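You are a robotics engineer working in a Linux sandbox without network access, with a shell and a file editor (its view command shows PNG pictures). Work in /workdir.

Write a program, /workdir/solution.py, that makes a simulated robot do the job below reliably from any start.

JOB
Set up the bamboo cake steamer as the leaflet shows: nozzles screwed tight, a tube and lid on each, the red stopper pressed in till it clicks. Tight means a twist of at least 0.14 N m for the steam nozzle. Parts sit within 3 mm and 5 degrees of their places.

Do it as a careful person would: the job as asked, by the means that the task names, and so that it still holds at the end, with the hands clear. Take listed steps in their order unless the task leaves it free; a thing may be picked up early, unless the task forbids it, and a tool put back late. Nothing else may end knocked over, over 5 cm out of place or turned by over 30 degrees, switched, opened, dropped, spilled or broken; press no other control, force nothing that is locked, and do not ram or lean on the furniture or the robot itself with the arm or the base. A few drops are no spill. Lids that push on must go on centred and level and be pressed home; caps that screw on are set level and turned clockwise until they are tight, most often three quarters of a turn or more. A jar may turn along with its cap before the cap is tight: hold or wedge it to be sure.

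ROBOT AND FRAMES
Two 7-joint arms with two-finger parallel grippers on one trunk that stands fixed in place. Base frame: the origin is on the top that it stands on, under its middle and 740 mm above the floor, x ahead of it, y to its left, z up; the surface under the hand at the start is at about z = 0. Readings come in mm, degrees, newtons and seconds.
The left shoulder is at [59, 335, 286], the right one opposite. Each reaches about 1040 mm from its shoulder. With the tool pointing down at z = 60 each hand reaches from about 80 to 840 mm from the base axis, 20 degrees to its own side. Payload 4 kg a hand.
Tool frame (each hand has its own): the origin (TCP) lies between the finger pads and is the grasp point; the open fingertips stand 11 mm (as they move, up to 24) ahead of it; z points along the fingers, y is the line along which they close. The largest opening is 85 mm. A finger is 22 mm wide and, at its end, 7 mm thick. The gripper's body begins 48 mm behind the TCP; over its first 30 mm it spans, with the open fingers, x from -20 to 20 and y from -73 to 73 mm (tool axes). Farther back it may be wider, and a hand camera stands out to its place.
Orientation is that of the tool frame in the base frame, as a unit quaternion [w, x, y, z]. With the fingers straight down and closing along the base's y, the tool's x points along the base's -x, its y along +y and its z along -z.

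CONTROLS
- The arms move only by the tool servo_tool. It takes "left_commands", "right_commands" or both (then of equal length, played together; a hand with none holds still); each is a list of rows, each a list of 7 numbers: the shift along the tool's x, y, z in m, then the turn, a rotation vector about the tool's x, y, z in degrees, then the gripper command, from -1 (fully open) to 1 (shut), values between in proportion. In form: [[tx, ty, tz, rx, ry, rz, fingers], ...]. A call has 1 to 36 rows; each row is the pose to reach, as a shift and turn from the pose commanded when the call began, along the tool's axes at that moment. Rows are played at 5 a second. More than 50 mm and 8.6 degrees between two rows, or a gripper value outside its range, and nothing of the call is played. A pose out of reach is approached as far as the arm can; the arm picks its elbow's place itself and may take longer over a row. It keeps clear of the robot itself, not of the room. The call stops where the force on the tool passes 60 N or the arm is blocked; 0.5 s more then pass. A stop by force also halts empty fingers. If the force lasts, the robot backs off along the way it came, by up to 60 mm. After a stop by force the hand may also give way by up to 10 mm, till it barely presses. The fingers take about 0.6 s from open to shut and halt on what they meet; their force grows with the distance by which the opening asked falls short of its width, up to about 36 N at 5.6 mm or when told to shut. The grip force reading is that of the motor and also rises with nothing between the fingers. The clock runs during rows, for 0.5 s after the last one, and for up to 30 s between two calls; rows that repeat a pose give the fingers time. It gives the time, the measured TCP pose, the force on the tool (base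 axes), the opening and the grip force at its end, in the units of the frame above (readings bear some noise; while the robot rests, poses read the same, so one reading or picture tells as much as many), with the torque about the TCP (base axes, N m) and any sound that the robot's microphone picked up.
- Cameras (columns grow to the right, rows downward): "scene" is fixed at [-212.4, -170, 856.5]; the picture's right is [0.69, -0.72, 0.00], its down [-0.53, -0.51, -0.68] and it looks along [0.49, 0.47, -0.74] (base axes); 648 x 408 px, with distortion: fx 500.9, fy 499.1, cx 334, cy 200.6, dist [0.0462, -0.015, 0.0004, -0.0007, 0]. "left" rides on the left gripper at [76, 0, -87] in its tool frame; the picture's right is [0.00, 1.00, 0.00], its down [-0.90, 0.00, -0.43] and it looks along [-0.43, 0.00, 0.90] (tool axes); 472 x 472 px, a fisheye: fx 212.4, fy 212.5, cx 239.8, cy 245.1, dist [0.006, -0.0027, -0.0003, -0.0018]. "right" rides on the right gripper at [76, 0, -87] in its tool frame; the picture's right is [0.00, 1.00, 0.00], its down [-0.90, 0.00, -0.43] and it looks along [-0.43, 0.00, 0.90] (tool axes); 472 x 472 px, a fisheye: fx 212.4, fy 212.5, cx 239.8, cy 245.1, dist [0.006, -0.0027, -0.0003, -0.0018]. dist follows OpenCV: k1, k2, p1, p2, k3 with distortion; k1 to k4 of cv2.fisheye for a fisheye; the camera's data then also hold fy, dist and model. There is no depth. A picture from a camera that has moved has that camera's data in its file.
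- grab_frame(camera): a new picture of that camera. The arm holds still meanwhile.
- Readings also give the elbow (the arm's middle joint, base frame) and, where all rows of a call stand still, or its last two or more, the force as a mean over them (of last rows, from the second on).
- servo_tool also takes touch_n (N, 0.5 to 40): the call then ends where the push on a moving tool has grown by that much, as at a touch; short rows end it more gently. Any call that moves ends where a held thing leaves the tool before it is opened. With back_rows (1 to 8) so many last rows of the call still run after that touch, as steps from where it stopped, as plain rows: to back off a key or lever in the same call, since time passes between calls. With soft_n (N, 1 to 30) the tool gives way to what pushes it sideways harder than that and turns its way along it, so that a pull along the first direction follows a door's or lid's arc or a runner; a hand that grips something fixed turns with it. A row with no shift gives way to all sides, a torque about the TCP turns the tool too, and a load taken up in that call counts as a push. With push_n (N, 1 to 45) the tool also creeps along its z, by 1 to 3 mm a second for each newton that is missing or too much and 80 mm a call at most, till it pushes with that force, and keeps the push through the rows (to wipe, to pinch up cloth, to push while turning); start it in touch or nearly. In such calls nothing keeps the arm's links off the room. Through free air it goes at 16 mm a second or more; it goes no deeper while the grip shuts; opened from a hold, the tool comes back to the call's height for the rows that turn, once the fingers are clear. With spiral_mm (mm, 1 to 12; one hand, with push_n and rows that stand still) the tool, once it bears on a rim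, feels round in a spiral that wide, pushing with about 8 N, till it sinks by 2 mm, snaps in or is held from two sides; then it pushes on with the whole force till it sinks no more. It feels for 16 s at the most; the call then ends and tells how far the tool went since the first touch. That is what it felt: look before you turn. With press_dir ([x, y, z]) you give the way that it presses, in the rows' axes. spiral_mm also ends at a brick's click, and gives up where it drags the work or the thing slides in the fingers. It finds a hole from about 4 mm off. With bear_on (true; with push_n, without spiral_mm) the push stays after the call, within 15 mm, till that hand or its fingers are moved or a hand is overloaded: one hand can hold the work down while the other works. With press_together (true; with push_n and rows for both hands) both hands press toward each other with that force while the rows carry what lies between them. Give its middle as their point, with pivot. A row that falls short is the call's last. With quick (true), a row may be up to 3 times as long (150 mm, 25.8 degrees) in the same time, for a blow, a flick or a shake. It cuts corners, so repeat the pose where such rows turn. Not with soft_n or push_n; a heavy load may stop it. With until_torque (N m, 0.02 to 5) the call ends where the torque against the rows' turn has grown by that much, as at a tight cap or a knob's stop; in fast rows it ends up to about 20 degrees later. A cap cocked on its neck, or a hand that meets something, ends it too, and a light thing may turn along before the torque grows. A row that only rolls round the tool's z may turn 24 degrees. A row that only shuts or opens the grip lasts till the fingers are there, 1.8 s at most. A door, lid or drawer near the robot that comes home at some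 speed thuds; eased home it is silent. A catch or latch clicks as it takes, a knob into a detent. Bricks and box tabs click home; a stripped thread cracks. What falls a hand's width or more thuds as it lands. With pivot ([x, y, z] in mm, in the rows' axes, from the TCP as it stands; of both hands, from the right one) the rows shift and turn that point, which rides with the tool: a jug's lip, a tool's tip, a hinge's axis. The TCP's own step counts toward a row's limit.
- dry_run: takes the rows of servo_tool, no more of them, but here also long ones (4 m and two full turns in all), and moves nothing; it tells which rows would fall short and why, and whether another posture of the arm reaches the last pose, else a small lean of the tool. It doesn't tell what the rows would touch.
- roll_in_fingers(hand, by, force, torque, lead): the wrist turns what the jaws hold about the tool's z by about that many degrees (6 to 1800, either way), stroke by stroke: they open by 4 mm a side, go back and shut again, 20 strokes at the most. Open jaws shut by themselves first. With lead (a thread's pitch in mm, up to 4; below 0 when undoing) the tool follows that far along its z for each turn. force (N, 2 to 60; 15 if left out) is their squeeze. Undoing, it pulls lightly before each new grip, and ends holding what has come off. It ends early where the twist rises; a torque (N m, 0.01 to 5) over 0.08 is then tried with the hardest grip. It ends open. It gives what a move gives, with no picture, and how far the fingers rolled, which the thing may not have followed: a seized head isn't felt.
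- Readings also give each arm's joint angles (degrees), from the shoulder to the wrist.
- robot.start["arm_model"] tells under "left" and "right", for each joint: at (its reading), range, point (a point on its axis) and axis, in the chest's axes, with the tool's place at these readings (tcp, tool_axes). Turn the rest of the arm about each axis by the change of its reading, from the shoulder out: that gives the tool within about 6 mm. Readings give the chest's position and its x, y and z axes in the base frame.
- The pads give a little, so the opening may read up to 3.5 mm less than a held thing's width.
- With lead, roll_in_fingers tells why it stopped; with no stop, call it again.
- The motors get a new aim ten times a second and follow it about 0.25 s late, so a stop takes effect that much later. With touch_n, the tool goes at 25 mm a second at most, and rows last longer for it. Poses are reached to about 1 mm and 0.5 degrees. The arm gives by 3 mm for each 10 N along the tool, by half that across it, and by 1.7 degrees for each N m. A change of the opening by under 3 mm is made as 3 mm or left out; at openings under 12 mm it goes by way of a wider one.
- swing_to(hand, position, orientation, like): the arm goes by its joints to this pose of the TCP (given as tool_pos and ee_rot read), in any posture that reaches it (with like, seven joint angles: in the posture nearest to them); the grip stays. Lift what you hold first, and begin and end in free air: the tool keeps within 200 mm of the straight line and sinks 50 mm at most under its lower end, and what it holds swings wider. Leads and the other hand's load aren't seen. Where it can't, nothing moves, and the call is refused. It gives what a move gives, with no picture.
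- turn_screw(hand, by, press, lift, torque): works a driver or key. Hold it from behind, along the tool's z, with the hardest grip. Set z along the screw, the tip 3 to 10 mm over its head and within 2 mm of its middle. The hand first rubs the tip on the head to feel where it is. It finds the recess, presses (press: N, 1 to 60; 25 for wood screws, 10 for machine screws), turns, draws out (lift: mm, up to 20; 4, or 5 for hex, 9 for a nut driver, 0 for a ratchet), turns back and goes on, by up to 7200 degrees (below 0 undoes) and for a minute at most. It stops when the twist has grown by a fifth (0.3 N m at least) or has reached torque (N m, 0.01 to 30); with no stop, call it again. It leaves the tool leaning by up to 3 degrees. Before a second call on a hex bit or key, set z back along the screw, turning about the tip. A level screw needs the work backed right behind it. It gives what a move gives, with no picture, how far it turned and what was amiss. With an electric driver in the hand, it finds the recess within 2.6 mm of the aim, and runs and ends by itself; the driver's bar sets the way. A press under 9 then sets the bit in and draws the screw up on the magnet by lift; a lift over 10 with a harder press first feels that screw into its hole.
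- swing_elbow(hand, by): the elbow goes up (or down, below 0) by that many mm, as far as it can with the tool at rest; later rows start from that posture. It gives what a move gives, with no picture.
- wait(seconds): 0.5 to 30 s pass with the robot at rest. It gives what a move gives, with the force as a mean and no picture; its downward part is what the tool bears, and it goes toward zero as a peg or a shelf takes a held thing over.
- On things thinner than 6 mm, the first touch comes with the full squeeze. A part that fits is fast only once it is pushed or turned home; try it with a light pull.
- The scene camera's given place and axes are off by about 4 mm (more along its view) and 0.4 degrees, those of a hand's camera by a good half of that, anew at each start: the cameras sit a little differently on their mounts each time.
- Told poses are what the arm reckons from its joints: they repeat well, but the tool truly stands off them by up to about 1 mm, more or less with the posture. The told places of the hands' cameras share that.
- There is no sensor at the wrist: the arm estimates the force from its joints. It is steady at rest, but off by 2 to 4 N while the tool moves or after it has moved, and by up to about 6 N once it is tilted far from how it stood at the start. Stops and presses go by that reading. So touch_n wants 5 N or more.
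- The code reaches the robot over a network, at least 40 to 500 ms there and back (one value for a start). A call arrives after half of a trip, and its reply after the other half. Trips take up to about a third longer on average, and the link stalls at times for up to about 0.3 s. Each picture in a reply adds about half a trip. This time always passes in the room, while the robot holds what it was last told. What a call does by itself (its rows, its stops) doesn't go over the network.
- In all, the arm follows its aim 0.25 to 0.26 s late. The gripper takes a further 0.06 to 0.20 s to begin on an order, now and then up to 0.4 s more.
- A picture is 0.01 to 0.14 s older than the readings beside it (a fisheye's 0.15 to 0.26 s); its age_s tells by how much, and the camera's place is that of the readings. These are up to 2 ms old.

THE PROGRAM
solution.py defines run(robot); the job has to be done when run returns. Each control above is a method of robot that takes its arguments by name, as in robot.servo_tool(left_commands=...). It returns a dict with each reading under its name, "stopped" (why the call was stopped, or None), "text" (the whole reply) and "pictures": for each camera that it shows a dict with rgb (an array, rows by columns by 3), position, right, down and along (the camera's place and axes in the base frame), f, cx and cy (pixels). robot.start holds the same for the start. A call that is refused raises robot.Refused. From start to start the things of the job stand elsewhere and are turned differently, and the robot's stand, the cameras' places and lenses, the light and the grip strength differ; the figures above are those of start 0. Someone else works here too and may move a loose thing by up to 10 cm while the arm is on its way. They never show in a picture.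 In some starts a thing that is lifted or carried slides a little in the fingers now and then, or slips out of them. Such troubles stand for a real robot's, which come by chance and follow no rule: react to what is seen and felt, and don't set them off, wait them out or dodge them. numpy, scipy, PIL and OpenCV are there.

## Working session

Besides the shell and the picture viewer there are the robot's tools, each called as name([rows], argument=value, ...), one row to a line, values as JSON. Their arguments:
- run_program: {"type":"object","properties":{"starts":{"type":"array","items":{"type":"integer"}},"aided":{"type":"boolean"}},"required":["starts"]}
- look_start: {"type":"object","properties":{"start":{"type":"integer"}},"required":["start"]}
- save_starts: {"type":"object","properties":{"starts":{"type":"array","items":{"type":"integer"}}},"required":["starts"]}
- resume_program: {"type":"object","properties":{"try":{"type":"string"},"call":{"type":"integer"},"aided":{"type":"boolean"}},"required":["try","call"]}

Start 0 reads:
clock: 0.0
left_tool_pos: [362.2, 484.0, 362.6]
left_ee_rot: [0.0, 0.0, 1.0, 0.0]
left_contact_force: [0.0, 0.0, 0.0]
left_wrist_torque: [0.0, 0.0, 0.0]
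left_opening: 85.1
left_gripper_force: 0.2
left_joint angles: [-6.8, 3.3, 22.0, 93.1, -1.2, 83.9, -151.1]
left_elbow: [86.2, 339.1, 705.9]
right_tool_pos: [374.1, 39.4, 310.6]
right_ee_rot: [-0.001, 0.003, 1.0, 0.001]
right_contact_force: [0.0, 0.0, 0.0]
right_wrist_torque: [0.0, 0.0, 0.0]
right_opening: 85.1
right_gripper_force: 0.1
right_joint angles: [50.3, 24.4, 1.5, 74.5, -0.8, 81.1, 130.9]
right_elbow: [175.0, -200.1, 669.0]
chest position: [0.1, 0.1, 285.7]
chest axes: [[1.0, -0.0002, 0.0], [0.0002, 1.0, 0.0], [0.0, 0.0, 1.0]]
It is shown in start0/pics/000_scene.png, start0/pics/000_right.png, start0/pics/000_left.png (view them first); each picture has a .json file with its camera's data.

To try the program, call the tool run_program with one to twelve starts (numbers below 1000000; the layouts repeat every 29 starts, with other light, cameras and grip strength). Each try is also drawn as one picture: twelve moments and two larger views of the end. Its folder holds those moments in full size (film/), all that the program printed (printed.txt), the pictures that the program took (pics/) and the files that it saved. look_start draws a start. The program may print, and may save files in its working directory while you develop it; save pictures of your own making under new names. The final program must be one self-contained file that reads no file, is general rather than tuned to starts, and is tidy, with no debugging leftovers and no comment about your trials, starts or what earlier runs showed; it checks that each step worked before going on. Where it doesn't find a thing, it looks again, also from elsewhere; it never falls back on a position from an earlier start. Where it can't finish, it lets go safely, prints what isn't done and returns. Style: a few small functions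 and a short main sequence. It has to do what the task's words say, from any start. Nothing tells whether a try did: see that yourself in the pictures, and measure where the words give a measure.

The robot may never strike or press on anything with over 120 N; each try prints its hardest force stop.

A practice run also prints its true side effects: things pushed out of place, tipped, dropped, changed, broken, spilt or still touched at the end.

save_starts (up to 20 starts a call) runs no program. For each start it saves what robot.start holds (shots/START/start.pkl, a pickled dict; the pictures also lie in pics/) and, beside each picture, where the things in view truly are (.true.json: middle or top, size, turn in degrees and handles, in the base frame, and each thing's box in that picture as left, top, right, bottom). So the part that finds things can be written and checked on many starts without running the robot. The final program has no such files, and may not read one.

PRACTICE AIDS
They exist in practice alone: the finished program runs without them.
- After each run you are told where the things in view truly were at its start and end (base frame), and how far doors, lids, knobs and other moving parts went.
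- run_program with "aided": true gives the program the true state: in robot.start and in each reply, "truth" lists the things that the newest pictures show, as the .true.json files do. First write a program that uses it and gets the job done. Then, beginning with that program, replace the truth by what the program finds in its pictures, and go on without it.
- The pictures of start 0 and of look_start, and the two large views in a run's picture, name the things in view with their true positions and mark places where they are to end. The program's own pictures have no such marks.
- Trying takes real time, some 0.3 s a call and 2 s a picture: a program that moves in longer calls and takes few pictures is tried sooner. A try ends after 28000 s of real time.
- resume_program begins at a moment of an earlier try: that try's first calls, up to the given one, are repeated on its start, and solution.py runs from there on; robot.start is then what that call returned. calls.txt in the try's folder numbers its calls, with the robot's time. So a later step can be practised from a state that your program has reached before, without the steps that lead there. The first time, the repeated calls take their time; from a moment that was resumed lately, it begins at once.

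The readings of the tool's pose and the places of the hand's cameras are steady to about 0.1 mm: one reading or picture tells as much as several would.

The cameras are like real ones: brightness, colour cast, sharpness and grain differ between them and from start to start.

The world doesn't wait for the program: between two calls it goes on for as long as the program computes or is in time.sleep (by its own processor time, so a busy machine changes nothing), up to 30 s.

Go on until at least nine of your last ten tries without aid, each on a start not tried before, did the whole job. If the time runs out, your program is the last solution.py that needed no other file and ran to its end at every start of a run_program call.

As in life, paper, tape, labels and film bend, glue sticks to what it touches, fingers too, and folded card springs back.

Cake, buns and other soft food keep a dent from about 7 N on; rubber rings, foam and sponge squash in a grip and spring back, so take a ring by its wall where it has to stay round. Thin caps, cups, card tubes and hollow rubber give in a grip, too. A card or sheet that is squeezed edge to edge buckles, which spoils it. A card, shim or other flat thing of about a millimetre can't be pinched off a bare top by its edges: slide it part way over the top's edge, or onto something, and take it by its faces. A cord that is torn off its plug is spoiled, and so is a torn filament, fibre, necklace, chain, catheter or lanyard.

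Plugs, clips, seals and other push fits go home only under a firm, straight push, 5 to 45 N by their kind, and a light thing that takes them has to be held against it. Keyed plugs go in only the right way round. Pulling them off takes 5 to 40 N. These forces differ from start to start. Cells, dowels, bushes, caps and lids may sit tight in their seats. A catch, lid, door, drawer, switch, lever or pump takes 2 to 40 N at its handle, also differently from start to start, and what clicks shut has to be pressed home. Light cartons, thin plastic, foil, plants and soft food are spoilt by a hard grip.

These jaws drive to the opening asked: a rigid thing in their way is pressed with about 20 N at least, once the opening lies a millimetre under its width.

```bash
cd /workdir; ls -laR . | head -50; cat start0/pics/*.json; nproc; free -g; python3 -c "import cv2, scipy, numpy; print(cv2.__version__, scipy.__version__, numpy.__version__)"
```

```text
.:
total 16
drwxr-xr-x  4 agent agent 4096 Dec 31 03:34 .
drwxr-xr-x 22 root  root  4096 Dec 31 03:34 ..
drwxr-xr-x  2 agent agent 4096 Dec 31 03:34 pics
drwxr-xr-x  3 agent agent 4096 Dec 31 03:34 start0

./pics:
total 8
drwxr-xr-x 2 agent agent 4096 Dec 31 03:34 .
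drwxr-xr-x 4 agent agent 4096 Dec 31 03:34 ..

./start0:
total 12
drwxr-xr-x 3 agent agent 4096 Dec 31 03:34 .
drwxr-xr-x 4 agent agent 4096 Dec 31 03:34 ..
drwxr-xr-x 2 agent agent 4096 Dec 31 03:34 pics

./start0/pics:
total 964
drwxr-xr-x 2 agent agent   4096 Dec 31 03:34 .
drwxr-xr-x 3 agent agent   4096 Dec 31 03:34 ..
-rw-r--r-- 1 agent agent    271 Jan  1  1970 000_left.json
-rw-r--r-- 1 agent agent 288030 Jan  1  1970 000_left.png
-rw-r--r-- 1 agent agent    268 Jan  1  1970 000_right.json
-rw-r--r-- 1 agent agent 319963 Jan  1  1970 000_right.png
-rw-r--r-- 1 agent agent    274 Jan  1  1970 000_scene.json
-rw-r--r-- 1 agent agent 350313 Jan  1  1970 000_scene.png
{"position": [286.2, 483.1, 449.5], "right": [-0.0002, 1.0, -0.0004], "down": [0.9028, 0.0003, 0.4302], "along": [0.4302, -0.0003, -0.9028], "f": 212.4, "cx": 239.8, "cy": 245.1, "fy": 212.5, "dist": [0.006, -0.0027, -0.0003, -0.0018], "model": "fisheye", "age_s": 0.202}{"position": [298.5, 39.4, 397.6], "right": [0.0047, 1.0, 0.0026], "down": [0.9035, -0.0054, 0.4285], "along": [0.4285, 0.0004, -0.9035], "f": 212.4, "cx": 239.8, "cy": 245.1, "fy": 212.5, "dist": [0.006, -0.0027, -0.0003, -0.0018], "model": "fisheye", "age_s": 0.244}{"position": [-212.4, -170.0, 856.5], "right": [0.6897, -0.724, 0.0], "down": [-0.5324, -0.5072, -0.6777], "along": [0.4907, 0.4674, -0.7354], "f": 500.9, "cx": 334.0, "cy": 200.6, "fy": 499.1, "dist": [0.0462, -0.015, 0.0004, -0.0007, 0], "model": "radial", "age_s": 0.032}2
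               total        used        free      shared  buff/cache   available
Mem:               3           0           3           0           0           3
Swap:              0           0           0
4.12.0 1.16.1 2.3.5
```

View /workdir/start0/pics/000_scene.png

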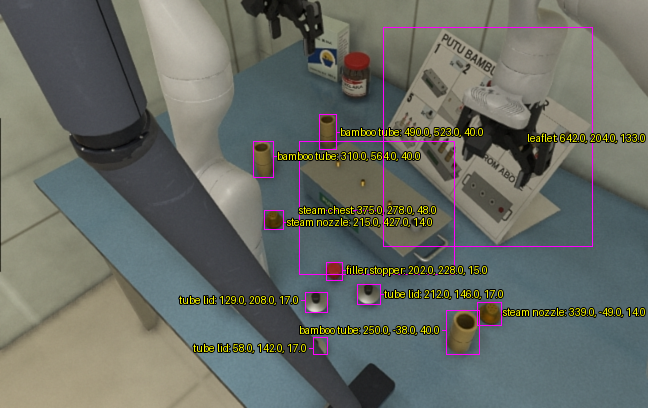

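View /workdir/start0/pics/000_right.png

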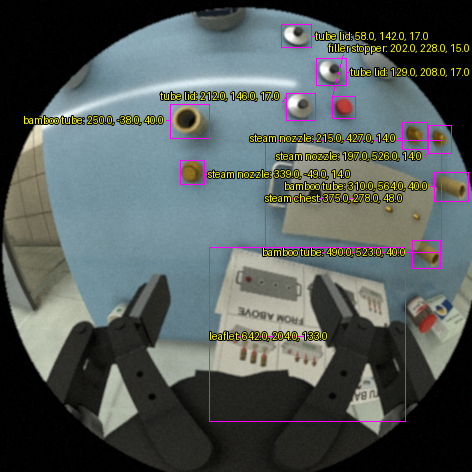

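View /workdir/start0/pics/000_left.png

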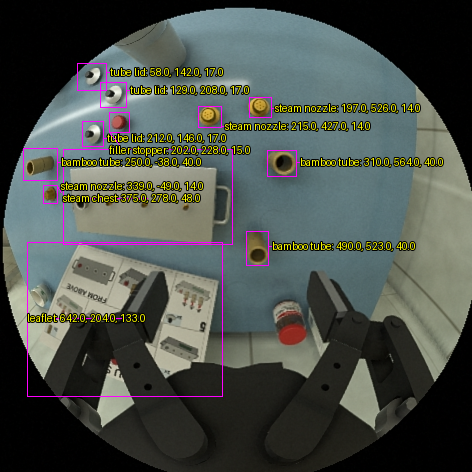

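save_starts(starts=[0,1,2,3,4,5,6,7,8,9,10,11,12,13,14])

```text
shots/0: start.pkl, pics/000_scene.true.json, pics/000_right.true.json, pics/000_left.true.json
shots/1: start.pkl, pics/000_scene.true.json, pics/000_right.true.json, pics/000_left.true.json
shots/2: start.pkl, pics/000_scene.true.json, pics/000_right.true.json, pics/000_left.true.json
shots/3: start.pkl, pics/000_scene.true.json, pics/000_right.true.json, pics/000_left.true.json
shots/4: start.pkl, pics/000_scene.true.json, pics/000_right.true.json, pics/000_left.true.json
shots/5: start.pkl, pics/000_scene.true.json, pics/000_right.true.json, pics/000_left.true.json
shots/6: start.pkl, pics/000_scene.true.json, pics/000_right.true.json, pics/000_left.true.json
shots/7: start.pkl, pics/000_scene.true.json, pics/000_right.true.json, pics/000_left.true.json
shots/8: start.pkl, pics/000_scene.true.json, pics/000_right.true.json, pics/000_left.true.json
shots/9: start.pkl, pics/000_scene.true.json, pics/000_right.true.json, pics/000_left.true.json
shots/10: start.pkl, pics/000_scene.true.json, pics/000_right.true.json, pics/000_left.true.json
shots/11: start.pkl, pics/000_scene.true.json, pics/000_right.true.json, pics/000_left.true.json
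shots/12: start.pkl, pics/000_scene.true.json, pics/000_right.true.json, pics/000_left.true.json
shots/13: start.pkl, pics/000_scene.true.json, pics/000_right.true.json, pics/000_left.true.json
shots/14: start.pkl, pics/000_scene.true.json, pics/000_right.true.json, pics/000_left.true.json
```

```bash
cd /workdir; ls -R shots | head -30; cat shots/0/pics/*.true.json
```

```text
shots:
0
1
10
11
12
13
14
2
3
4
5
6
7
8
9

shots/0:
pics
start.pkl

shots/0/pics:
000_left.json
000_left.png
000_left.true.json
000_right.json
000_right.png
000_right.true.json
000_scene.json
000_scene.png
{"time_s": 0.0, "things": [{"name": "steam chest", "centre": [375.0, 278.0, 48.0], "size": [389.0, 146.0, 95.0], "yaw": -96.0, "tilt": 0, "foot_top_z": [0.0, 95.0], "box": [63, 149, 232, 244]}, {"name": "bamboo tube", "centre": [310.0, 564.0, 40.0], "size": [42.0, 42.0, 80.0], "yaw": -14.0, "tilt": 0, "foot_top_z": [0.0, 80.0], "box": [267, 150, 296, 176]}, {"name": "tube lid", "centre": [58.0, 142.0, 17.0], "size": [45.0, 45.0, 34.0], "yaw": 155.0, "tilt": 0, "foot_top_z": [0.0, 34.0], "box": [77, 63, 106, 90]}, {"name": "bamboo tube", "centre": [490.0, 523.0, 40.0], "size": [42.0, 42.0, 80.0], "yaw": -115.0, "tilt": 0, "foot_top_z": [0.0, 80.0], "box": [246, 231, 268, 265]}, {"name": "tube lid", "centre": [129.0, 208.0, 17.0], "size": [45.0, 45.0, 34.0], "yaw": 79.0, "tilt": 0, "foot_top_z": [0.0, 34.0], "box": [100, 82, 126, 107]}, {"name": "bamboo tube", "centre": [250.0, -38.0, 40.0], "size": [42.0, 42.0, 80.0], "yaw": 17.0, "tilt": 0, "foot_top_z": [0.0, 80.0], "box": [23, 148, 57, 180]}, {"name": "tube lid", "centre": [212.0, 146.0, 17.0], "size": [45.0, 45.0, 34.0], "yaw": 20.0, "tilt": 0, "foot_top_z": [0.0, 34.0], "box": [82, 121, 103, 146]}, {"name": "steam nozzle", "centre": [215.0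, 427.0, 14.0], "size": [43.0, 41.0, 27.0], "yaw": -8.0, "tilt": 0, "foot_top_z": [0.0, 27.0], "box": [198, 106, 221, 127]}, {"name": "steam nozzle", "centre": [339.0, -49.0, 14.0], "size": [43.0, 41.0, 27.0], "yaw": -117.0, "tilt": 0, "foot_top_z": [0.0, 27.0], "box": [43, 185, 57, 203]}, {"name": "steam nozzle", "centre": [197.0, 526.0, 14.0], "size": [43.0, 41.0, 27.0], "yaw": -176.0, "tilt": 0, "foot_top_z": [0.0, 27.0], "box": [249, 97, 271, 117]}, {"name": "filler stopper", "centre": [202.0, 228.0, 15.0], "size": [32.0, 32.0, 29.0], "yaw": -145.0, "tilt": 0, "foot_top_z": [0.0, 29.0], "box": [109, 112, 129, 132]}, {"name": "leaflet", "centre": [642.0, 204.0, 133.0], "size": [420.0, 193.0, 265.0], "yaw": -105.0, "tilt": 0, "foot_top_z": [0.0, 265.0], "box": [27, 242, 222, 396]}]}{"time_s": 0.0, "things": [{"name": "steam chest", "centre": [375.0, 278.0, 48.0], "size": [389.0, 146.0, 95.0], "yaw": -96.0, "tilt": 0, "foot_top_z": [0.0, 95.0], "box": [265, 140, 441, 252]}, {"name": "bamboo tube", "centre": [310.0, 564.0, 40.0], "size": [42.0, 42.0, 80.0], "yaw": -14.0, "tilt": 0, "foot_top_z": [0.0, 80.0], "box": [434, 172, 468, 201]}, {"name": "tube lid", "centre": [58.0, 142.0, 17.0], "size": [45.0, 45.0, 34.0], "yaw": 155.0, "tilt": 0, "foot_top_z": [0.0, 34.0], "box": [281, 24, 311, 47]}, {"name": "bamboo tube", "centre": [490.0, 523.0, 40.0], "size": [42.0, 42.0, 80.0], "yaw": -115.0, "tilt": 0, "foot_top_z": [0.0, 80.0], "box": [412, 240, 440, 268]}, {"name": "tube lid", "centre": [129.0, 208.0, 17.0], "size": [45.0, 45.0, 34.0], "yaw": 79.0, "tilt": 0, "foot_top_z": [0.0, 34.0], "box": [316, 58, 346, 85]}, {"name": "bamboo tube", "centre": [250.0, -38.0, 40.0], "size": [42.0, 42.0, 80.0], "yaw": 17.0, "tilt": 0, "foot_top_z": [0.0, 80.0], "box": [170, 104, 209,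 138]}, {"name": "tube lid", "centre": [212.0, 146.0, 17.0], "size": [45.0, 45.0, 34.0], "yaw": 20.0, "tilt": 0, "foot_top_z": [0.0, 34.0], "box": [286, 93, 315, 120]}, {"name": "steam nozzle", "centre": [215.0, 427.0, 14.0], "size": [43.0, 41.0, 27.0], "yaw": -8.0, "tilt": 0, "foot_top_z": [0.0, 27.0], "box": [402, 122, 427, 149]}, {"name": "steam nozzle", "centre": [339.0, -49.0, 14.0], "size": [43.0, 41.0, 27.0], "yaw": -117.0, "tilt": 0, "foot_top_z": [0.0, 27.0], "box": [180, 160, 204, 184]}, {"name": "steam nozzle", "centre": [197.0, 526.0, 14.0], "size": [43.0, 41.0, 27.0], "yaw": -176.0, "tilt": 0, "foot_top_z": [0.0, 27.0], "box": [428, 125, 451, 153]}, {"name": "filler stopper", "centre": [202.0, 228.0, 15.0], "size": [32.0, 32.0, 29.0], "yaw": -145.0, "tilt": 0, "foot_top_z": [0.0, 29.0], "box": [332, 96, 355, 118]}, {"name": "leaflet", "centre": [642.0, 204.0, 133.0], "size": [420.0, 193.0, 265.0], "yaw": -105.0, "tilt": 0, "foot_top_z": [0.0, 265.0], "box": [209, 247, 405, 421]}]}{"time_s": 0.0, "things": [{"name": "steam chest", "centre": [375.0, 278.0, 48.0], "size": [389.0, 146.0, 95.0], "yaw": -96.0, "tilt": 0, "foot_top_z": [0.0, 95.0], "box": [299, 141, 454, 274]}, {"name": "bamboo tube", "centre": [310.0, 564.0, 40.0], "size": [42.0, 42.0, 80.0], "yaw": -14.0, "tilt": 0, "foot_top_z": [0.0, 80.0], "box": [253, 141, 273, 177]}, {"name": "tube lid", "centre": [58.0, 142.0, 17.0], "size": [45.0, 45.0, 34.0], "yaw": 155.0, "tilt": 0, "foot_top_z": [0.0, 34.0], "box": [313, 337, 327, 354]}, {"name": "bamboo tube", "centre": [490.0, 523.0, 40.0], "size": [42.0, 42.0, 80.0], "yaw": -115.0, "tilt": 0, "foot_top_z": [0.0, 80.0], "box": [319, 114, 336, 149]}, {"name": "tube lid", "centre": [129.0, 208.0, 17.0], "size": [45.0, 45.0, 34.0], "yaw": 79.0, "tilt": 0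, "foot_top_z": [0.0, 34.0], "box": [305, 292, 327, 312]}, {"name": "bamboo tube", "centre": [250.0, -38.0, 40.0], "size": [42.0, 42.0, 80.0], "yaw": 17.0, "tilt": 0, "foot_top_z": [0.0, 80.0], "box": [446, 310, 479, 354]}, {"name": "tube lid", "centre": [212.0, 146.0, 17.0], "size": [45.0, 45.0, 34.0], "yaw": 20.0, "tilt": 0, "foot_top_z": [0.0, 34.0], "box": [357, 284, 380, 304]}, {"name": "steam nozzle", "centre": [215.0, 427.0, 14.0], "size": [43.0, 41.0, 27.0], "yaw": -8.0, "tilt": 0, "foot_top_z": [0.0, 27.0], "box": [264, 210, 283, 229]}, {"name": "steam nozzle", "centre": [339.0, -49.0, 14.0], "size": [43.0, 41.0, 27.0], "yaw": -117.0, "tilt": 0, "foot_top_z": [0.0, 27.0], "box": [477, 302, 501, 325]}, {"name": "steam nozzle", "centre": [197.0, 526.0, 14.0], "size": [43.0, 41.0, 27.0], "yaw": -176.0, "tilt": 0, "foot_top_z": [0.0, 27.0]}, {"name": "filler stopper", "centre": [202.0, 228.0, 15.0], "size": [32.0, 32.0, 29.0], "yaw": -145.0, "tilt": 0, "foot_top_z": [0.0, 29.0], "box": [326, 262, 342, 280]}, {"name": "leaflet", "centre": [642.0, 204.0, 133.0], "size": [420.0, 193.0, 265.0], "yaw": -105.0, "tilt": 0, "foot_top_z": [0.0, 265.0], "box": [383, 27, 592, 246]}]}
```

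save_starts(starts=[15,16,17,18,19,20,21,22,23,24,25,26,27,28])

```text
shots/15: start.pkl, pics/000_scene.true.json, pics/000_right.true.json, pics/000_left.true.json
shots/16: start.pkl, pics/000_scene.true.json, pics/000_right.true.json, pics/000_left.true.json
shots/17: start.pkl, pics/000_scene.true.json, pics/000_right.true.json, pics/000_left.true.json
shots/18: start.pkl, pics/000_scene.true.json, pics/000_right.true.json, pics/000_left.true.json
shots/19: start.pkl, pics/000_scene.true.json, pics/000_right.true.json, pics/000_left.true.json
shots/20: start.pkl, pics/000_scene.true.json, pics/000_right.true.json, pics/000_left.true.json
shots/21: start.pkl, pics/000_scene.true.json, pics/000_right.true.json, pics/000_left.true.json
shots/22: start.pkl, pics/000_scene.true.json, pics/000_right.true.json, pics/000_left.true.json
shots/23: start.pkl, pics/000_scene.true.json, pics/000_right.true.json, pics/000_left.true.json
shots/24: start.pkl, pics/000_scene.true.json, pics/000_right.true.json, pics/000_left.true.json
shots/25: start.pkl, pics/000_scene.true.json, pics/000_right.true.json, pics/000_left.true.json
shots/26: start.pkl, pics/000_scene.true.json, pics/000_right.true.json, pics/000_left.true.json
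shots/27: start.pkl, pics/000_scene.true.json, pics/000_right.true.json, pics/000_left.true.json
shots/28: start.pkl, pics/000_scene.true.json, pics/000_right.true.json, pics/000_left.true.json
```

```bash
cd /workdir; cat > ov.py <<'E'
import json,glob,pickle,numpy as np
for s in range(29):
    try: st=pickle.load(open(f'shots/{s}/start.pkl','rb'))
    except Exception as e: continue
    T={}
    for f in glob.glob(f'shots/{s}/pics/*.true.json'):
        for t in json.load(open(f))['things']:
            T[(t['name'],tuple(t['centre']))]=t
    print(s,'L',st['left_tool_pos'],'R',st['right_tool_pos'],st['chest position'], 'scene',st['pictures']['scene']['position'])
    names=sorted(set(k[0] for k in T))
    for n in names:
        ts=[t for k,t in T.items() if k[0]==n]
        print('   ',n,ts[0]['size'],[(int(t['centre'][0]),int(t['centre'][1]),int(t['yaw']))+((t['tilt'],) if t['tilt'] else ()) for t in ts], ts[0]['foot_top_z'])
print(st.keys())
print(st['text'])
print(st['arm_model'])
print({k:v for k,v in st['pictures']['left'].items() if k!='rgb'})
E
python3 ov.py
```

```text
0 L [362.2, 484.0, 362.6] R [374.1, 39.4, 310.6] [0.1, 0.1, 285.7] scene [-212.4 -170.   856.5]
    bamboo tube [42.0, 42.0, 80.0] [(310, 564, -14), (490, 523, -115), (250, -38, 17)] [0.0, 80.0]
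    filler stopper [32.0, 32.0, 29.0] [(202, 228, -145)] [0.0, 29.0]
    leaflet [420.0, 193.0, 265.0] [(642, 204, -105)] [0.0, 265.0]
    steam chest [389.0, 146.0, 95.0] [(375, 278, -96)] [0.0, 95.0]
    steam nozzle [43.0, 41.0, 27.0] [(215, 427, -8), (339, -49, -117), (197, 526, -176)] [0.0, 27.0]
    tube lid [45.0, 45.0, 34.0] [(58, 142, 155), (129, 208, 79), (212, 146, 20)] [0.0, 34.0]
1 L [458.4, 34.0, 384.6] R [483.1, -517.8, 285.5] [0.1, -0.0, 285.9] scene [-566.2  773.5  948.8]
    bamboo tube [42.0, 42.0, 80.0] [(351, 297, -45), (178, 380, 3), (204, -101, 85)] [0.0, 80.0]
    filler stopper [32.0, 32.0, 29.0] [(346, -224, 44)] [0.0, 29.0]
    kopitiam cup [106.0, 78.0, 66.0] [(647, -482, -60)] [0.0, 66.0]
    leaflet [420.0, 193.0, 265.0] [(618, 31, -88)] [0.0, 265.0]
    steam chest [389.0, 146.0, 95.0] [(383, 41, 96)] [0.0, 95.0]
    steam nozzle [43.0, 41.0, 27.0] [(217, -30, -150), (109, -79, 94), (219, 78, -117)] [0.0, 27.0]
    tube lid [45.0, 45.0, 34.0] [(280, -229, 73), (87, -153, 135), (130, 31, -103)] [0.0, 34.0]
2 L [414.4, 200.6, 318.6] R [366.4, -85.1, 369.5] [-0.0, -0.0, 285.8] scene [100.1 920.7 750. ]
    bamboo tube [42.0, 42.0, 80.0] [(501, 558, 49), (177, 263, -151), (220, -95, -37)] [0.0, 80.0]
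    filler stopper [32.0, 32.0, 29.0] [(111, 65, -59)] [0.0, 29.0]
    leaflet [420.0, 193.0, 265.0] [(675, 245, -87)] [0.0, 265.0]
    steam chest [389.0, 146.0, 95.0] [(423, 286, 103)] [0.0, 95.0]
    steam nozzle [43.0, 41.0, 27.0] [(99, 427, -176), (258, -199, 6), (294, 16, 90)] [0.0, 27.0]
    tube lid [45.0, 45.0, 34.0] [(298, -68, -30), (523, -116, 27), (405, 26, 66)] [0.0, 34.0]
3 L [443.1, 123.6, 280.5] R [415.7, -196.0, 367.5] [-0.0, -0.1, 285.9] scene [-383.9 -641.8 1078.6]
    bamboo tube [42.0, 42.0, 80.0] [(442, 304, 88), (220, 295, 76), (244, -333, 118)] [0.0, 80.0]
    filler stopper [32.0, 32.0, 29.0] [(471, -203, 49)] [0.0, 29.0]
    leaflet [420.0, 193.0, 265.0] [(631, 46, -88)] [0.0, 265.0]
    steam chest [389.0, 146.0, 95.0] [(376, 43, -84)] [0.0, 95.0]
    steam nozzle [43.0, 41.0, 27.0] [(205, 157, -129), (225, -127, 132), (68, -141, -107)] [0.0, 27.0]
    tube lid [45.0, 45.0, 34.0] [(219, -2, 0), (129, 38, -37), (119, -46, 98)] [0.0, 34.0]
4 L [409.6, 209.5, 380.1] R [439.1, -135.6, 350.2] [0.1, 0.2, 285.8] scene [   82.6 -1016.8   815.1]
    bamboo tube [42.0, 42.0, 80.0] [(326, 418, 131), (420, 330, -115), (414, -278, -86)] [0.0, 80.0]
    filler stopper [32.0, 32.0, 29.0] [(210, 54, -2)] [0.0, 29.0]
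    leaflet [420.0, 193.0, 265.0] [(599, 129, -80)] [0.0, 265.0]
    steam chest [389.0, 146.0, 95.0] [(361, 48, -92)] [0.0, 95.0]
    steam nozzle [43.0, 41.0, 27.0] [(201, 233, 141), (283, -224, -151), (125, 103, -146)] [0.0, 27.0]
    tube lid [45.0, 45.0, 34.0] [(128, -16, -152), (225, -46, 120), (307, 309, -89)] [0.0, 34.0]
5 L [338.1, 477.4, 371.6] R [371.0, 57.9, 312.3] [-0.1, -0.0, 286.0] scene [ 23.  951.6 730.6]
    bamboo tube [42.0, 42.0, 80.0] [(233, 621, -144), (165, 288, 57), (273, 56, 148)] [0.0, 80.0]
    filler stopper [32.0, 32.0, 29.0] [(278, 209, 179)] [0.0, 29.0]
    leaflet [420.0, 193.0, 265.0] [(690, 282, -89)] [0.0, 265.0]
    steam chest [389.0, 146.0, 95.0] [(450, 155, 82)] [0.0, 95.0]
    steam nozzle [43.0, 41.0, 27.0] [(458, 507, -165), (151, 200, 47), (48, 172, 100)] [0.0, 27.0]
    tube lid [45.0, 45.0, 34.0] [(247, -158, -9), (278, 288, -61), (197, 423, 155)] [0.0, 34.0]
6 L [368.9, 74.8, 371.2] R [376.9, -264.0, 369.8] [-0.2, -0.2, 285.7] scene [-198.8 -366.1  950.5]
    bamboo tube [42.0, 42.0, 80.0] [(201, 394, -96), (277, 254, 31), (250, -85, -79)] [0.0, 80.0]
    filler stopper [32.0, 32.0, 29.0] [(113, 212, 13)] [0.0, 29.0]
    leaflet [420.0, 193.0, 265.0] [(673, 24, -87)] [0.0, 265.0]
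    steam chest [389.0, 146.0, 95.0] [(430, 75, -95)] [0.0, 95.0]
    steam nozzle [43.0, 41.0, 27.0] [(270, 443, 180), (445, -230, 48), (230, 102, 70)] [0.0, 27.0]
    tube lid [45.0, 45.0, 34.0] [(76, -240, -48), (219, -159, 76), (126, -79, -156)] [0.0, 34.0]
7 L [389.9, 243.7, 363.9] R [443.4, -121.3, 316.8] [-0.1, -0.1, 285.7] scene [  -2.  -104.1 1075.6]
    bamboo tube [42.0, 42.0, 80.0] [(240, 174, -114), (415, 280, -111), (393, -350, -147)] [0.0, 80.0]
    filler stopper [32.0, 32.0, 29.0] [(348, 274, 177)] [0.0, 29.0]
    leaflet [420.0, 193.0, 265.0] [(654, 59, -89)] [0.0, 265.0]
    steam chest [389.0, 146.0, 95.0] [(389, -17, -100)] [0.0, 95.0]
    steam nozzle [43.0, 41.0, 27.0] [(37, 121, 28), (293, -305, 37), (183, 254, 119)] [0.0, 27.0]
    tube lid [45.0, 45.0, 34.0] [(217, -67, 86), (137, 107, 12), (365, 453, -12)] [0.0, 34.0]
8 L [434.2, 149.7, 319.5] R [430.9, -160.8, 314.0] [0.0, 0.1, 285.7] scene [-303.9 -593.1 1203.6]
    bamboo tube [42.0, 42.0, 80.0] [(468, 332, 113), (113, -8, -155), (363, -307, -92)] [0.0, 80.0]
    filler stopper [32.0, 32.0, 29.0] [(140, 116, 67)] [0.0, 29.0]
    grated palm sugar jar [80.0, 80.0, 110.0] [(660, 420, -96)] [0.0, 110.0]
    leaflet [420.0, 193.0, 265.0] [(607, 27, -96)] [0.0, 265.0]
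    steam chest [389.0, 146.0, 95.0] [(323, 71, -93)] [0.0, 95.0]
    steam nozzle [43.0, 41.0, 27.0] [(191, 11, -94), (152, -317, -122), (91, -171, -1)] [0.0, 27.0]
    tube lid [45.0, 45.0, 34.0] [(284, -180, 141), (194, -107, 16), (150, 375, -119)] [0.0, 34.0]
9 L [368.8, 76.2, 347.1] R [470.7, -271.2, 290.4] [0.0, -0.1, 285.7] scene [ -351.7 -1681.4  1468. ]
    bamboo tube [42.0, 42.0, 80.0] [(237, 289, -40), (419, 236, 48), (306, -362, 113)] [0.0, 80.0]
    filler stopper [32.0, 32.0, 29.0] [(216, -28, -121)] [0.0, 29.0]
    leaflet [420.0, 193.0, 265.0] [(650, -165, -80)] [0.0, 265.0]
    steam chest [389.0, 146.0, 95.0] [(361, -99, -83)] [0.0, 95.0]
    steam nozzle [43.0, 41.0, 27.0] [(236, 191, 74), (224, -350, 169), (110, 67, 124)] [0.0, 27.0]
    tube lid [45.0, 45.0, 34.0] [(419, -360, 95), (186, 111, -2), (442, 351, 110)] [0.0, 34.0]
10 L [362.0, 99.1, 384.1] R [479.2, -256.8, 299.5] [-0.1, 0.1, 285.7] scene [  158.4 -1025.3   837.4]
    bamboo tube [42.0, 42.0, 80.0] [(436, 240, -101), (277, 226, -150), (419, -322, -178)] [0.0, 80.0]
    filler stopper [32.0, 32.0, 29.0] [(96, 89, 37)] [0.0, 29.0]
    leaflet [420.0, 193.0, 265.0] [(631, 36, -81)] [0.0, 265.0]
    steam chest [389.0, 146.0, 95.0] [(390, -76, 90)] [0.0, 95.0]
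    steam nozzle [43.0, 41.0, 27.0] [(404, 338, -153), (237, -5, -68), (114, -9, 179)] [0.0, 27.0]
    tube lid [45.0, 45.0, 34.0] [(241, -80, -102), (130, -118, -139), (201, 84, 55)] [0.0, 34.0]
11 L [539.9, 64.9, 333.4] R [360.1, -285.7, 345.1] [-0.0, 0.0, 285.7] scene [  71.8   -4.  1121.6]
    bamboo tube [42.0, 42.0, 80.0] [(423, 228, 175), (233, 240, 100), (218, -214, 46)] [0.0, 80.0]
    filler stopper [32.0, 32.0, 29.0] [(188, 100, -12)] [0.0, 29.0]
    grated palm sugar jar [80.0, 80.0, 110.0] [(710, 320, -96)] [0.0, 110.0]
    leaflet [420.0, 193.0, 265.0] [(664, -98, -96)] [0.0, 265.0]
    steam chest [389.0, 146.0, 95.0] [(400, -64, 97)] [0.0, 95.0]
    steam nozzle [43.0, 41.0, 27.0] [(202, 25, -120), (193, -109, -24), (130, -15, 160)] [0.0, 27.0]
    tube lid [45.0, 45.0, 34.0] [(214, -408, 142), (371, -491, -91), (355, 337, 124)] [0.0, 34.0]
12 L [370.1, 273.4, 382.0] R [364.4, -93.7, 364.4] [-0.0, -0.1, 285.8] scene [205.9 822.4 755.9]
    bamboo tube [42.0, 42.0, 80.0] [(231, 398, -7), (129, 435, 70), (55, 149, -149)] [0.0, 80.0]
    filler stopper [32.0, 32.0, 29.0] [(454, -172, -3)] [0.0, 29.0]
    leaflet [420.0, 193.0, 265.0] [(662, 219, -92)] [0.0, 265.0]
    steam chest [389.0, 146.0, 95.0] [(418, 164, 85)] [0.0, 95.0]
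    steam nozzle [43.0, 41.0, 27.0] [(221, 165, 46), (259, 88, -43), (160, 274, 99)] [0.0, 27.0]
    tube lid [45.0, 45.0, 34.0] [(351, -273, 28), (341, -81, -81), (282, 474, 63)] [0.0, 34.0]
13 L [435.2, 146.0, 347.2] R [486.3, -243.4, 330.2] [-0.1, 0.0, 285.9] scene [ -251.9 -1026.3  1369.4]
    bamboo tube [42.0, 42.0, 80.0] [(257, 314, 60), (497, 205, -117), (190, -318, 177)] [0.0, 80.0]
    filler stopper [32.0, 32.0, 29.0] [(136, 138, -157)] [0.0, 29.0]
    grated palm sugar jar [80.0, 80.0, 110.0] [(710, 320, -96)] [0.0, 110.0]
    leaflet [420.0, 193.0, 265.0] [(584, -104, -86)] [0.0, 265.0]
    steam chest [389.0, 146.0, 95.0] [(335, -62, 84)] [0.0, 95.0]
    steam nozzle [43.0, 41.0, 27.0] [(357, 243, -128), (137, -64, -167), (67, 168, -18)] [0.0, 27.0]
    tube lid [45.0, 45.0, 34.0] [(257, -322, 162), (117, 22, -111), (258, 240, 169)] [0.0, 34.0]
14 L [409.1, 211.1, 350.1] R [442.2, -127.5, 339.3] [0.1, 0.1, 285.8] scene [-272.9 -306.   818. ]
    bamboo tube [42.0, 42.0, 80.0] [(297, 252, -26), (356, 408, 144), (513, -143, -110)] [0.0, 80.0]
    filler stopper [32.0, 32.0, 29.0] [(315, -130, -40)] [0.0, 29.0]
    leaflet [420.0, 193.0, 265.0] [(678, 228, -93)] [0.0, 265.0]
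    steam chest [389.0, 146.0, 95.0] [(457, 116, -90)] [0.0, 95.0]
    steam nozzle [43.0, 41.0, 27.0] [(244, 484, -38), (280, 125, -112), (194, 263, -124)] [0.0, 27.0]
    tube lid [45.0, 45.0, 34.0] [(177, -87, 1), (145, -150, 87), (123, 143, -175)] [0.0, 34.0]
15 L [543.7, 10.0, 295.8] R [415.3, -469.6, 369.8] [0.2, -0.0, 285.8] scene [-346.  -977.5 1438.7]
    bamboo tube [42.0, 42.0, 80.0] [(321, 301, -161), (180, 65, -179), (133, -73, 172)] [0.0, 80.0]
    filler stopper [32.0, 32.0, 29.0] [(455, -335, -4)] [0.0, 29.0]
    grated palm sugar jar [80.0, 80.0, 110.0] [(710, 320, -96)] [0.0, 110.0]
    leaflet [420.0, 193.0, 265.0] [(662, -100, -98)] [0.0, 265.0]
    steam chest [389.0, 146.0, 95.0] [(390, -65, -96)] [0.0, 95.0]
    steam nozzle [43.0, 41.0, 27.0] [(109, 186, 118), (214, -371, -32), (214, -24, -118)] [0.0, 27.0]
    tube lid [45.0, 45.0, 34.0] [(299, -325, 89), (225, -186, 62), (361, 224, 169)] [0.0, 34.0]
16 L [541.7, -39.6, 293.9] R [328.5, -321.4, 371.1] [-0.1, -0.0, 285.9] scene [  19.7 -326.7 1034.1]
    bamboo tube [42.0, 42.0, 80.0] [(127, 244, -107), (260, 352, 69), (364, -339, -57)] [0.0, 80.0]
    filler stopper [32.0, 32.0, 29.0] [(248, 84, 121)] [0.0, 29.0]
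    leaflet [420.0, 193.0, 265.0] [(694, -27, -89)] [0.0, 265.0]
    steam chest [389.0, 146.0, 95.0] [(437, 21, -113)] [0.0, 95.0]
    steam nozzle [43.0, 41.0, 27.0] [(229, -95, -98), (222, -371, -44), (164, 81, -108)] [0.0, 27.0]
    tube lid [45.0, 45.0, 34.0] [(56, -160, 110), (242, -189, 71), (126, -127, 177)] [0.0, 34.0]
17 L [459.5, 16.6, 383.2] R [428.5, -335.9, 325.8] [-0.1, 0.0, 285.9] scene [-509.7  871.3  929.5]
    bamboo tube [42.0, 42.0, 80.0] [(437, 464, 38), (126, 70, 156), (322, -196, 179)] [0.0, 80.0]
    filler stopper [32.0, 32.0, 29.0] [(213, -173, 91)] [0.0, 29.0]
    kopitiam cup [106.0, 78.0, 66.0] [(697, -482, -60)] [0.0, 66.0]
    leaflet [420.0, 193.0, 265.0] [(677, -46, -88)] [0.0, 265.0]
    steam chest [389.0, 146.0, 95.0] [(399, 63, -91)] [0.0, 95.0]
    steam nozzle [43.0, 41.0, 27.0] [(236, 264, 2), (411, -229, -30), (223, 341, 150)] [0.0, 27.0]
    tube lid [45.0, 45.0, 34.0] [(83, -102, 135), (257, -304, 86), (223, 32, -107)] [0.0, 34.0]
18 L [459.6, 9.0, 371.9] R [447.5, -433.3, 364.7] [-0.2, 0.0, 285.9] scene [    6.7 -1107.3   899.8]
    bamboo tube [42.0, 42.0, 80.0] [(237, 307, -146), (459, 306, 97), (254, -250, 67)] [0.0, 80.0]
    filler stopper [32.0, 32.0, 29.0] [(140, -129, -156)] [0.0, 29.0]
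    kopitiam cup [106.0, 78.0, 66.0] [(697, -532, -60)] [0.0, 66.0]
    leaflet [420.0, 193.0, 265.0] [(605, -102, -85)] [0.0, 265.0]
    steam chest [389.0, 146.0, 95.0] [(386, 14, 86)] [0.0, 95.0]
    steam nozzle [43.0, 41.0, 27.0] [(364, 479, 10), (207, -77, 112), (229, 87, 144)] [0.0, 27.0]
    tube lid [45.0, 45.0, 34.0] [(358, -231, 116), (328, -351, 61), (134, 158, -38)] [0.0, 34.0]
19 L [478.7, 256.0, 304.3] R [365.1, -91.2, 379.3] [0.0, 0.1, 286.0] scene [-127.  -303.   946.2]
    bamboo tube [42.0, 42.0, 80.0] [(293, 591, 69), (262, 307, -156), (348, -259, -42)] [0.0, 80.0]
    filler stopper [32.0, 32.0, 29.0] [(189, 208, -25)] [0.0, 29.0]
    grated palm sugar jar [80.0, 80.0, 110.0] [(710, 520, -96)] [0.0, 110.0]
    leaflet [420.0, 193.0, 265.0] [(644, 199, -81)] [0.0, 265.0]
    steam chest [389.0, 146.0, 95.0] [(407, 161, -88)] [0.0, 95.0]
    steam nozzle [43.0, 41.0, 27.0] [(231, 468, -87), (119, -66, 85), (275, 230, -133)] [0.0, 27.0]
    tube lid [45.0, 45.0, 34.0] [(349, -83, 177), (440, -127, 90), (201, 64, 88)] [0.0, 34.0]
20 L [477.3, 259.7, 342.9] R [362.2, -101.4, 381.8] [-0.1, -0.0, 285.8] scene [  -1.1 -899.9  899.3]
    bamboo tube [42.0, 42.0, 80.0] [(182, 418, 45), (520, 381, 29), (381, -207, -136)] [0.0, 80.0]
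    filler stopper [32.0, 32.0, 29.0] [(304, 217, 106)] [0.0, 29.0]
    grated palm sugar jar [80.0, 80.0, 110.0] [(710, 420, -96)] [0.0, 110.0]
    leaflet [420.0, 193.0, 265.0] [(695, 76, -90)] [0.0, 265.0]
    steam chest [389.0, 146.0, 95.0] [(457, 109, 98)] [0.0, 95.0]
    steam nozzle [43.0, 41.0, 27.0] [(85, 88, -79), (235, -9, 84), (160, 82, 88)] [0.0, 27.0]
    tube lid [45.0, 45.0, 34.0] [(309, -182, -9), (153, -275, -54), (299, 106, 71)] [0.0, 34.0]
21 L [539.9, -61.6, 290.0] R [362.5, -511.7, 333.3] [-0.0, -0.1, 285.7] scene [-355.   414.7  746.6]
    bamboo tube [42.0, 42.0, 80.0] [(355, 310, -137), (297, 244, -178), (204, -191, -86)] [0.0, 80.0]
    filler stopper [32.0, 32.0, 29.0] [(418, -294, 12)] [0.0, 29.0]
    leaflet [420.0, 193.0, 265.0] [(589, 12, -82)] [0.0, 265.0]
    steam chest [389.0, 146.0, 95.0] [(369, -53, -90)] [0.0, 95.0]
    steam nozzle [43.0, 41.0, 27.0] [(200, 80, 50), (105, 21, -122), (107, 191, -129)] [0.0, 27.0]
    tube lid [45.0, 45.0, 34.0] [(359, -366, 152), (246, -307, -73), (174, -102, -153)] [0.0, 34.0]
22 L [434.7, 151.5, 280.2] R [419.0, -189.2, 337.8] [0.1, 0.0, 286.1] scene [-346.7  641.2 1116.8]
    bamboo tube [42.0, 42.0, 80.0] [(358, 292, 87), (125, 410, 152), (424, -327, -6)] [0.0, 80.0]
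    filler stopper [32.0, 32.0, 29.0] [(187, 294, -67)] [0.0, 29.0]
    grated palm sugar jar [80.0, 80.0, 110.0] [(710, 420, -96)] [0.0, 110.0]
    leaflet [420.0, 193.0, 265.0] [(694, 50, -90)] [0.0, 265.0]
    steam chest [389.0, 146.0, 95.0] [(420, 40, -114)] [0.0, 95.0]
    steam nozzle [43.0, 41.0, 27.0] [(484, 293, 172), (186, -130, 69), (216, 153, 97)] [0.0, 27.0]
    tube lid [45.0, 45.0, 34.0] [(271, -312, 54), (229, -229, -86), (200, 76, 150)] [0.0, 34.0]
23 L [457.6, -48.2, 383.9] R [407.8, -570.7, 308.7] [-0.1, -0.0, 285.9] scene [-49.  366.4 625.7]
    bamboo tube [42.0, 42.0, 80.0] [(370, 26, 128), (196, -79, -45), (406, -640, -5)] [0.0, 80.0]
    filler stopper [32.0, 32.0, 29.0] [(251, -406, -167)] [0.0, 29.0]
    grated palm sugar jar [80.0, 80.0, 110.0] [(710, 120, -96)] [0.0, 110.0]
    kopitiam cup [106.0, 78.0, 66.0] [(697, -782, -60)] [0.0, 66.0]
    leaflet [420.0, 193.0, 265.0] [(647, -312, -82)] [0.0, 265.0]
    steam chest [389.0, 146.0, 95.0] [(388, -271, -81)] [0.0, 95.0]
    steam nozzle [43.0, 41.0, 27.0] [(76, -141, -132), (297, -544, 22), (140, -3, -68)] [0.0, 27.0]
    tube lid [45.0, 45.0, 34.0] [(398, -553, -33), (161, -282, 72), (265, 10, -55)] [0.0, 34.0]
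24 L [454.8, 298.3, 298.4] R [454.3, -67.2, 364.1] [0.0, -0.2, 285.8] scene [ -20.6 -358.1  885.3]
    bamboo tube [42.0, 42.0, 80.0] [(362, 432, -11), (191, 404, 38), (420, -197, -164)] [0.0, 80.0]
    filler stopper [32.0, 32.0, 29.0] [(257, 201, -87)] [0.0, 29.0]
    grated palm sugar jar [80.0, 80.0, 110.0] [(710, 470, -96)] [0.0, 110.0]
    leaflet [420.0, 193.0, 265.0] [(692, 45, -90)] [0.0, 265.0]
    steam chest [389.0, 146.0, 95.0] [(445, 145, -98)] [0.0, 95.0]
    steam nozzle [43.0, 41.0, 27.0] [(233, 62, -132), (279, -25, -83), (357, 510, -11)] [0.0, 27.0]
    tube lid [45.0, 45.0, 34.0] [(180, -117, 41), (290, -112, -14), (486, 390, 85)] [0.0, 34.0]
25 L [443.5, 548.1, 295.6] R [374.2, 38.7, 351.9] [-0.1, 0.0, 285.8] scene [1131.5  556.6  658.1]
    bamboo tube [42.0, 42.0, 80.0] [(286, 35, -177), (108, 78, -47), (589, 422, 95)] [0.0, 80.0]
    filler stopper [32.0, 32.0, 29.0] [(459, 442, -36)] [0.0, 29.0]
    steam chest [389.0, 146.0, 95.0] [(293, 536, -117)] [0.0, 95.0]
    steam nozzle [43.0, 41.0, 27.0] [(334, 141, -159), (423, 195, -66), (213, 197, -4)] [0.0, 27.0]
    tube lid [45.0, 45.0, 34.0] [(538, 471, -132), (404, 352, -64), (87, 190, -166)] [0.0, 34.0]
26 L [421.9, 623.2, 313.4] R [372.3, 55.5, 298.3] [0.0, 0.0, 285.8] scene [ 207.7 -574.1  696.1]
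    bamboo tube [42.0, 42.0, 80.0] [(177, 309, -87), (463, 565, 54), (200, -44, 179)] [0.0, 80.0]
    coarse rice flour box [110.0, 60.0, 160.0] [(730, 650, -82)] [0.0, 160.0]
    filler stopper [32.0, 32.0, 29.0] [(258, 238, -82)] [0.0, 29.0]
    grated palm sugar jar [80.0, 80.0, 110.0] [(710, 520, -96)] [0.0, 110.0]
    leaflet [420.0, 193.0, 265.0] [(655, 73, -81)] [0.0, 265.0]
    steam chest [389.0, 146.0, 95.0] [(402, 158, -96)] [0.0, 95.0]
    steam nozzle [43.0, 41.0, 27.0] [(133, 193, -171), (395, -109, 102), (432, 412, -51)] [0.0, 27.0]
    tube lid [45.0, 45.0, 34.0] [(136, 112, -151), (200, 40, -2), (273, 569, -149)] [0.0, 34.0]
27 L [542.7, 24.2, 297.9] R [391.6, -433.1, 341.1] [0.0, -0.1, 285.7] scene [ 100.6   69.  1092.9]
    bamboo tube [42.0, 42.0, 80.0] [(236, 334, -95), (439, 274, 139), (406, -352, -141)] [0.0, 80.0]
    filler stopper [32.0, 32.0, 29.0] [(194, 29, -32)] [0.0, 29.0]
    kopitiam cup [106.0, 78.0, 66.0] [(697, -532, -60)] [0.0, 66.0]
    leaflet [420.0, 193.0, 265.0] [(641, 75, -79)] [0.0, 265.0]
    steam chest [389.0, 146.0, 95.0] [(388, 12, -90)] [0.0, 95.0]
    steam nozzle [43.0, 41.0, 27.0] [(248, 270, 95), (160, -150, -123), (345, 254, 16)] [0.0, 27.0]
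    tube lid [45.0, 45.0, 34.0] [(240, -203, -43), (298, -394, -175), (102, -14, 55)] [0.0, 34.0]
28 L [442.7, 121.7, 288.9] R [376.6, -264.9, 327.9] [0.1, -0.0, 285.7] scene [-547.1 -989.5 1292.7]
    bamboo tube [42.0, 42.0, 80.0] [(411, 196, -122), (140, 162, -67), (165, -42, -37)] [0.0, 80.0]
    filler stopper [32.0, 32.0, 29.0] [(250, -160, 73)] [0.0, 29.0]
    grated palm sugar jar [80.0, 80.0, 110.0] [(710, 320, -96)] [0.0, 110.0]
    leaflet [420.0, 193.0, 265.0] [(655, -107, -92)] [0.0, 265.0]
    steam chest [389.0, 146.0, 95.0] [(425, -91, -94)] [0.0, 95.0]
    steam nozzle [43.0, 41.0, 27.0] [(445, 358, -41), (470, -343, 160), (282, 89, 57)] [0.0, 27.0]
    tube lid [45.0, 45.0, 34.0] [(201, -236, -165), (262, 175, -9), (225, 282, -178)] [0.0, 34.0]
dict_keys(['stopped', 'text', 'clock', 'left_tool_pos', 'left_ee_rot', 'left_contact_force', 'left_wrist_torque', 'left_opening', 'left_gripper_force', 'left_joint angles', 'left_elbow', 'right_tool_pos', 'right_ee_rot', 'right_contact_force', 'right_wrist_torque', 'right_opening', 'right_gripper_force', 'right_joint angles', 'right_elbow', 'chest position', 'chest axes', 'pictures', 'arm_model'])
clock: 0.0
left_tool_pos: [442.7, 121.7, 288.9]
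left_ee_rot: [0.0, -0.001, 1.0, 0.001]
left_contact_force: [0.0, 0.0, 0.0]
left_wrist_torque: [0.0, 0.0, 0.0]
left_opening: 85.3
left_gripper_force: 0.2
left_joint angles: [5.1, 22.0, -33.8, 86.5, 12.5, 75.3, 139.7]
left_elbow: [215.3, 323.1, 677.1]
right_tool_pos: [376.6, -264.9, 327.9]
right_ee_rot: [0.001, 0.001, 1.0, 0.0]
right_contact_force: [0.0, 0.0, 0.0]
right_wrist_torque: [0.0, 0.0, 0.0]
right_opening: 85.3
right_gripper_force: 0.1
right_joint angles: [121.8, -33.2, 73.7, 102.0, 31.7, 88.6, 128.0]
right_elbow: [187.1, -516.1, 641.0]
chest position: [0.1, -0.0, 285.7]
chest axes: [[1.0, -0.0002, 0.0], [0.0002, 1.0, 0.0], [0.0, 0.0, 1.0]]
{'left': {'at': [5.11, 22.04, -33.79, 86.5, 12.48, 75.31, 139.75], 'range': [[-175.0, 175.0], [-126.0, 126.0], [-175.0, 175.0], [2.0, 145.0], [-175.0, 175.0], [-117.0, 117.0], [-175.0, 175.0]], 'point': [[60.0, 330.0, -128.3], [60.5, 335.4, 0.0], [139.7, 334.7, 195.0], [214.6, 322.7, 391.4], [364.9, 187.7, 339.6], [443.1, 121.6, 312.6], [442.9, 121.6, 145.1]], 'axis': [[0.0, 0.0, -1.0], [0.0891, 0.996, 0.0], [0.3738, -0.0334, 0.9269], [0.5874, 0.7819, -0.2087], [0.7392, -0.6234, -0.2549], [0.6447, 0.7644, 0.0003], [-0.0008, 0.001, -1.0]], 'slides': [False, False, False, False, False, False, False], 'tcp': [442.8, 121.7, 3.1], 'tool_axes': [[-1.0, -0.0019, 0.0008], [-0.0019, 1.0, 0.001], [-0.0008, 0.001, -1.0]]}, 'right': {'at': [121.82, -33.17, 73.66, 102.01, 31.72, 88.61, 127.96], 'range': [[-175.0, 175.0], [-126.0, 126.0], [-175.0, 175.0], [2.0, 145.0], [-175.0, 175.0], [-117.0, 117.0], [-175.0, 175.0]], 'point': [[60.0, -330.0, -128.3], [64.6, -327.2, 0.0], [130.7, -421.6, 176.1], [187.1, -516.0, 355.6], [311.3, -348.5, 354.0], [376.5, -265.0, 351.5], [376.5, -264.9, 184.1]], 'axis': [[0.0, 0.0, 1.0], [-0.8497, -0.5272, 0.0],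 [-0.2884, 0.4649, -0.837], [-0.6625, 0.5342, 0.525], [-0.6161, -0.7873, 0.0236], [-0.7875, 0.6163, -0.0007], [-0.001, -0.0002, 1.0]], 'slides': [False, False, False, False, False, False, False], 'tcp': [376.6, -264.9, 42.0], 'tool_axes': [[-1.0, 0.0014, -0.001], [0.0014, 1.0, 0.0002], [0.001, 0.0002, -1.0]]}}
{'position': array([365.9, 121.7, 375.7]), 'right': array([-3.e-04,  1.e+00, -1.e-04]), 'down': array([9.030e-01, 3.000e-04, 4.296e-01]), 'along': array([ 4.296e-01,  1.000e-04, -9.030e-01]), 'f': 212.4, 'cx': 239.8, 'cy': 245.1, 'fy': 212.5, 'dist': array([ 0.006 , -0.0027, -0.0003, -0.0018]), 'model': 'fisheye', 'age_s': 0.257}
```

```bash
cd /workdir; cat > mont.py <<'E'
import pickle,numpy as np,cv2,sys
def mont(ims,cols,scale=1):
    h=max(i.shape[0] for i in ims); w=max(i.shape[1] for i in ims)
    rows=(len(ims)+cols-1)//cols
    M=np.zeros((rows*h,cols*w,3),np.uint8)
    for k,i in enumerate(ims):
        M[k//cols*h:k//cols*h+i.shape[0],k%cols*w:k%cols*w+i.shape[1]]=i
    return cv2.resize(M,None,fx=scale,fy=scale,interpolation=cv2.INTER_CUBIC)
if __name__=='__main__':
    for a in (0,15):
        ims=[]
        for s in range(a,min(a+15,29)):
            st=pickle.load(open(f'shots/{s}/start.pkl','rb'))
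            im=st['pictures']['scene']['rgb'][:,:,::-1].copy()
            cv2.putText(im,str(s),(5,30),0,1,(0,255,255),2)
            ims.append(im)
        cv2.imwrite(f'pics/scenes{a}.png',mont(ims,3))
E
python3 mont.py
```

```text
(no output)
```

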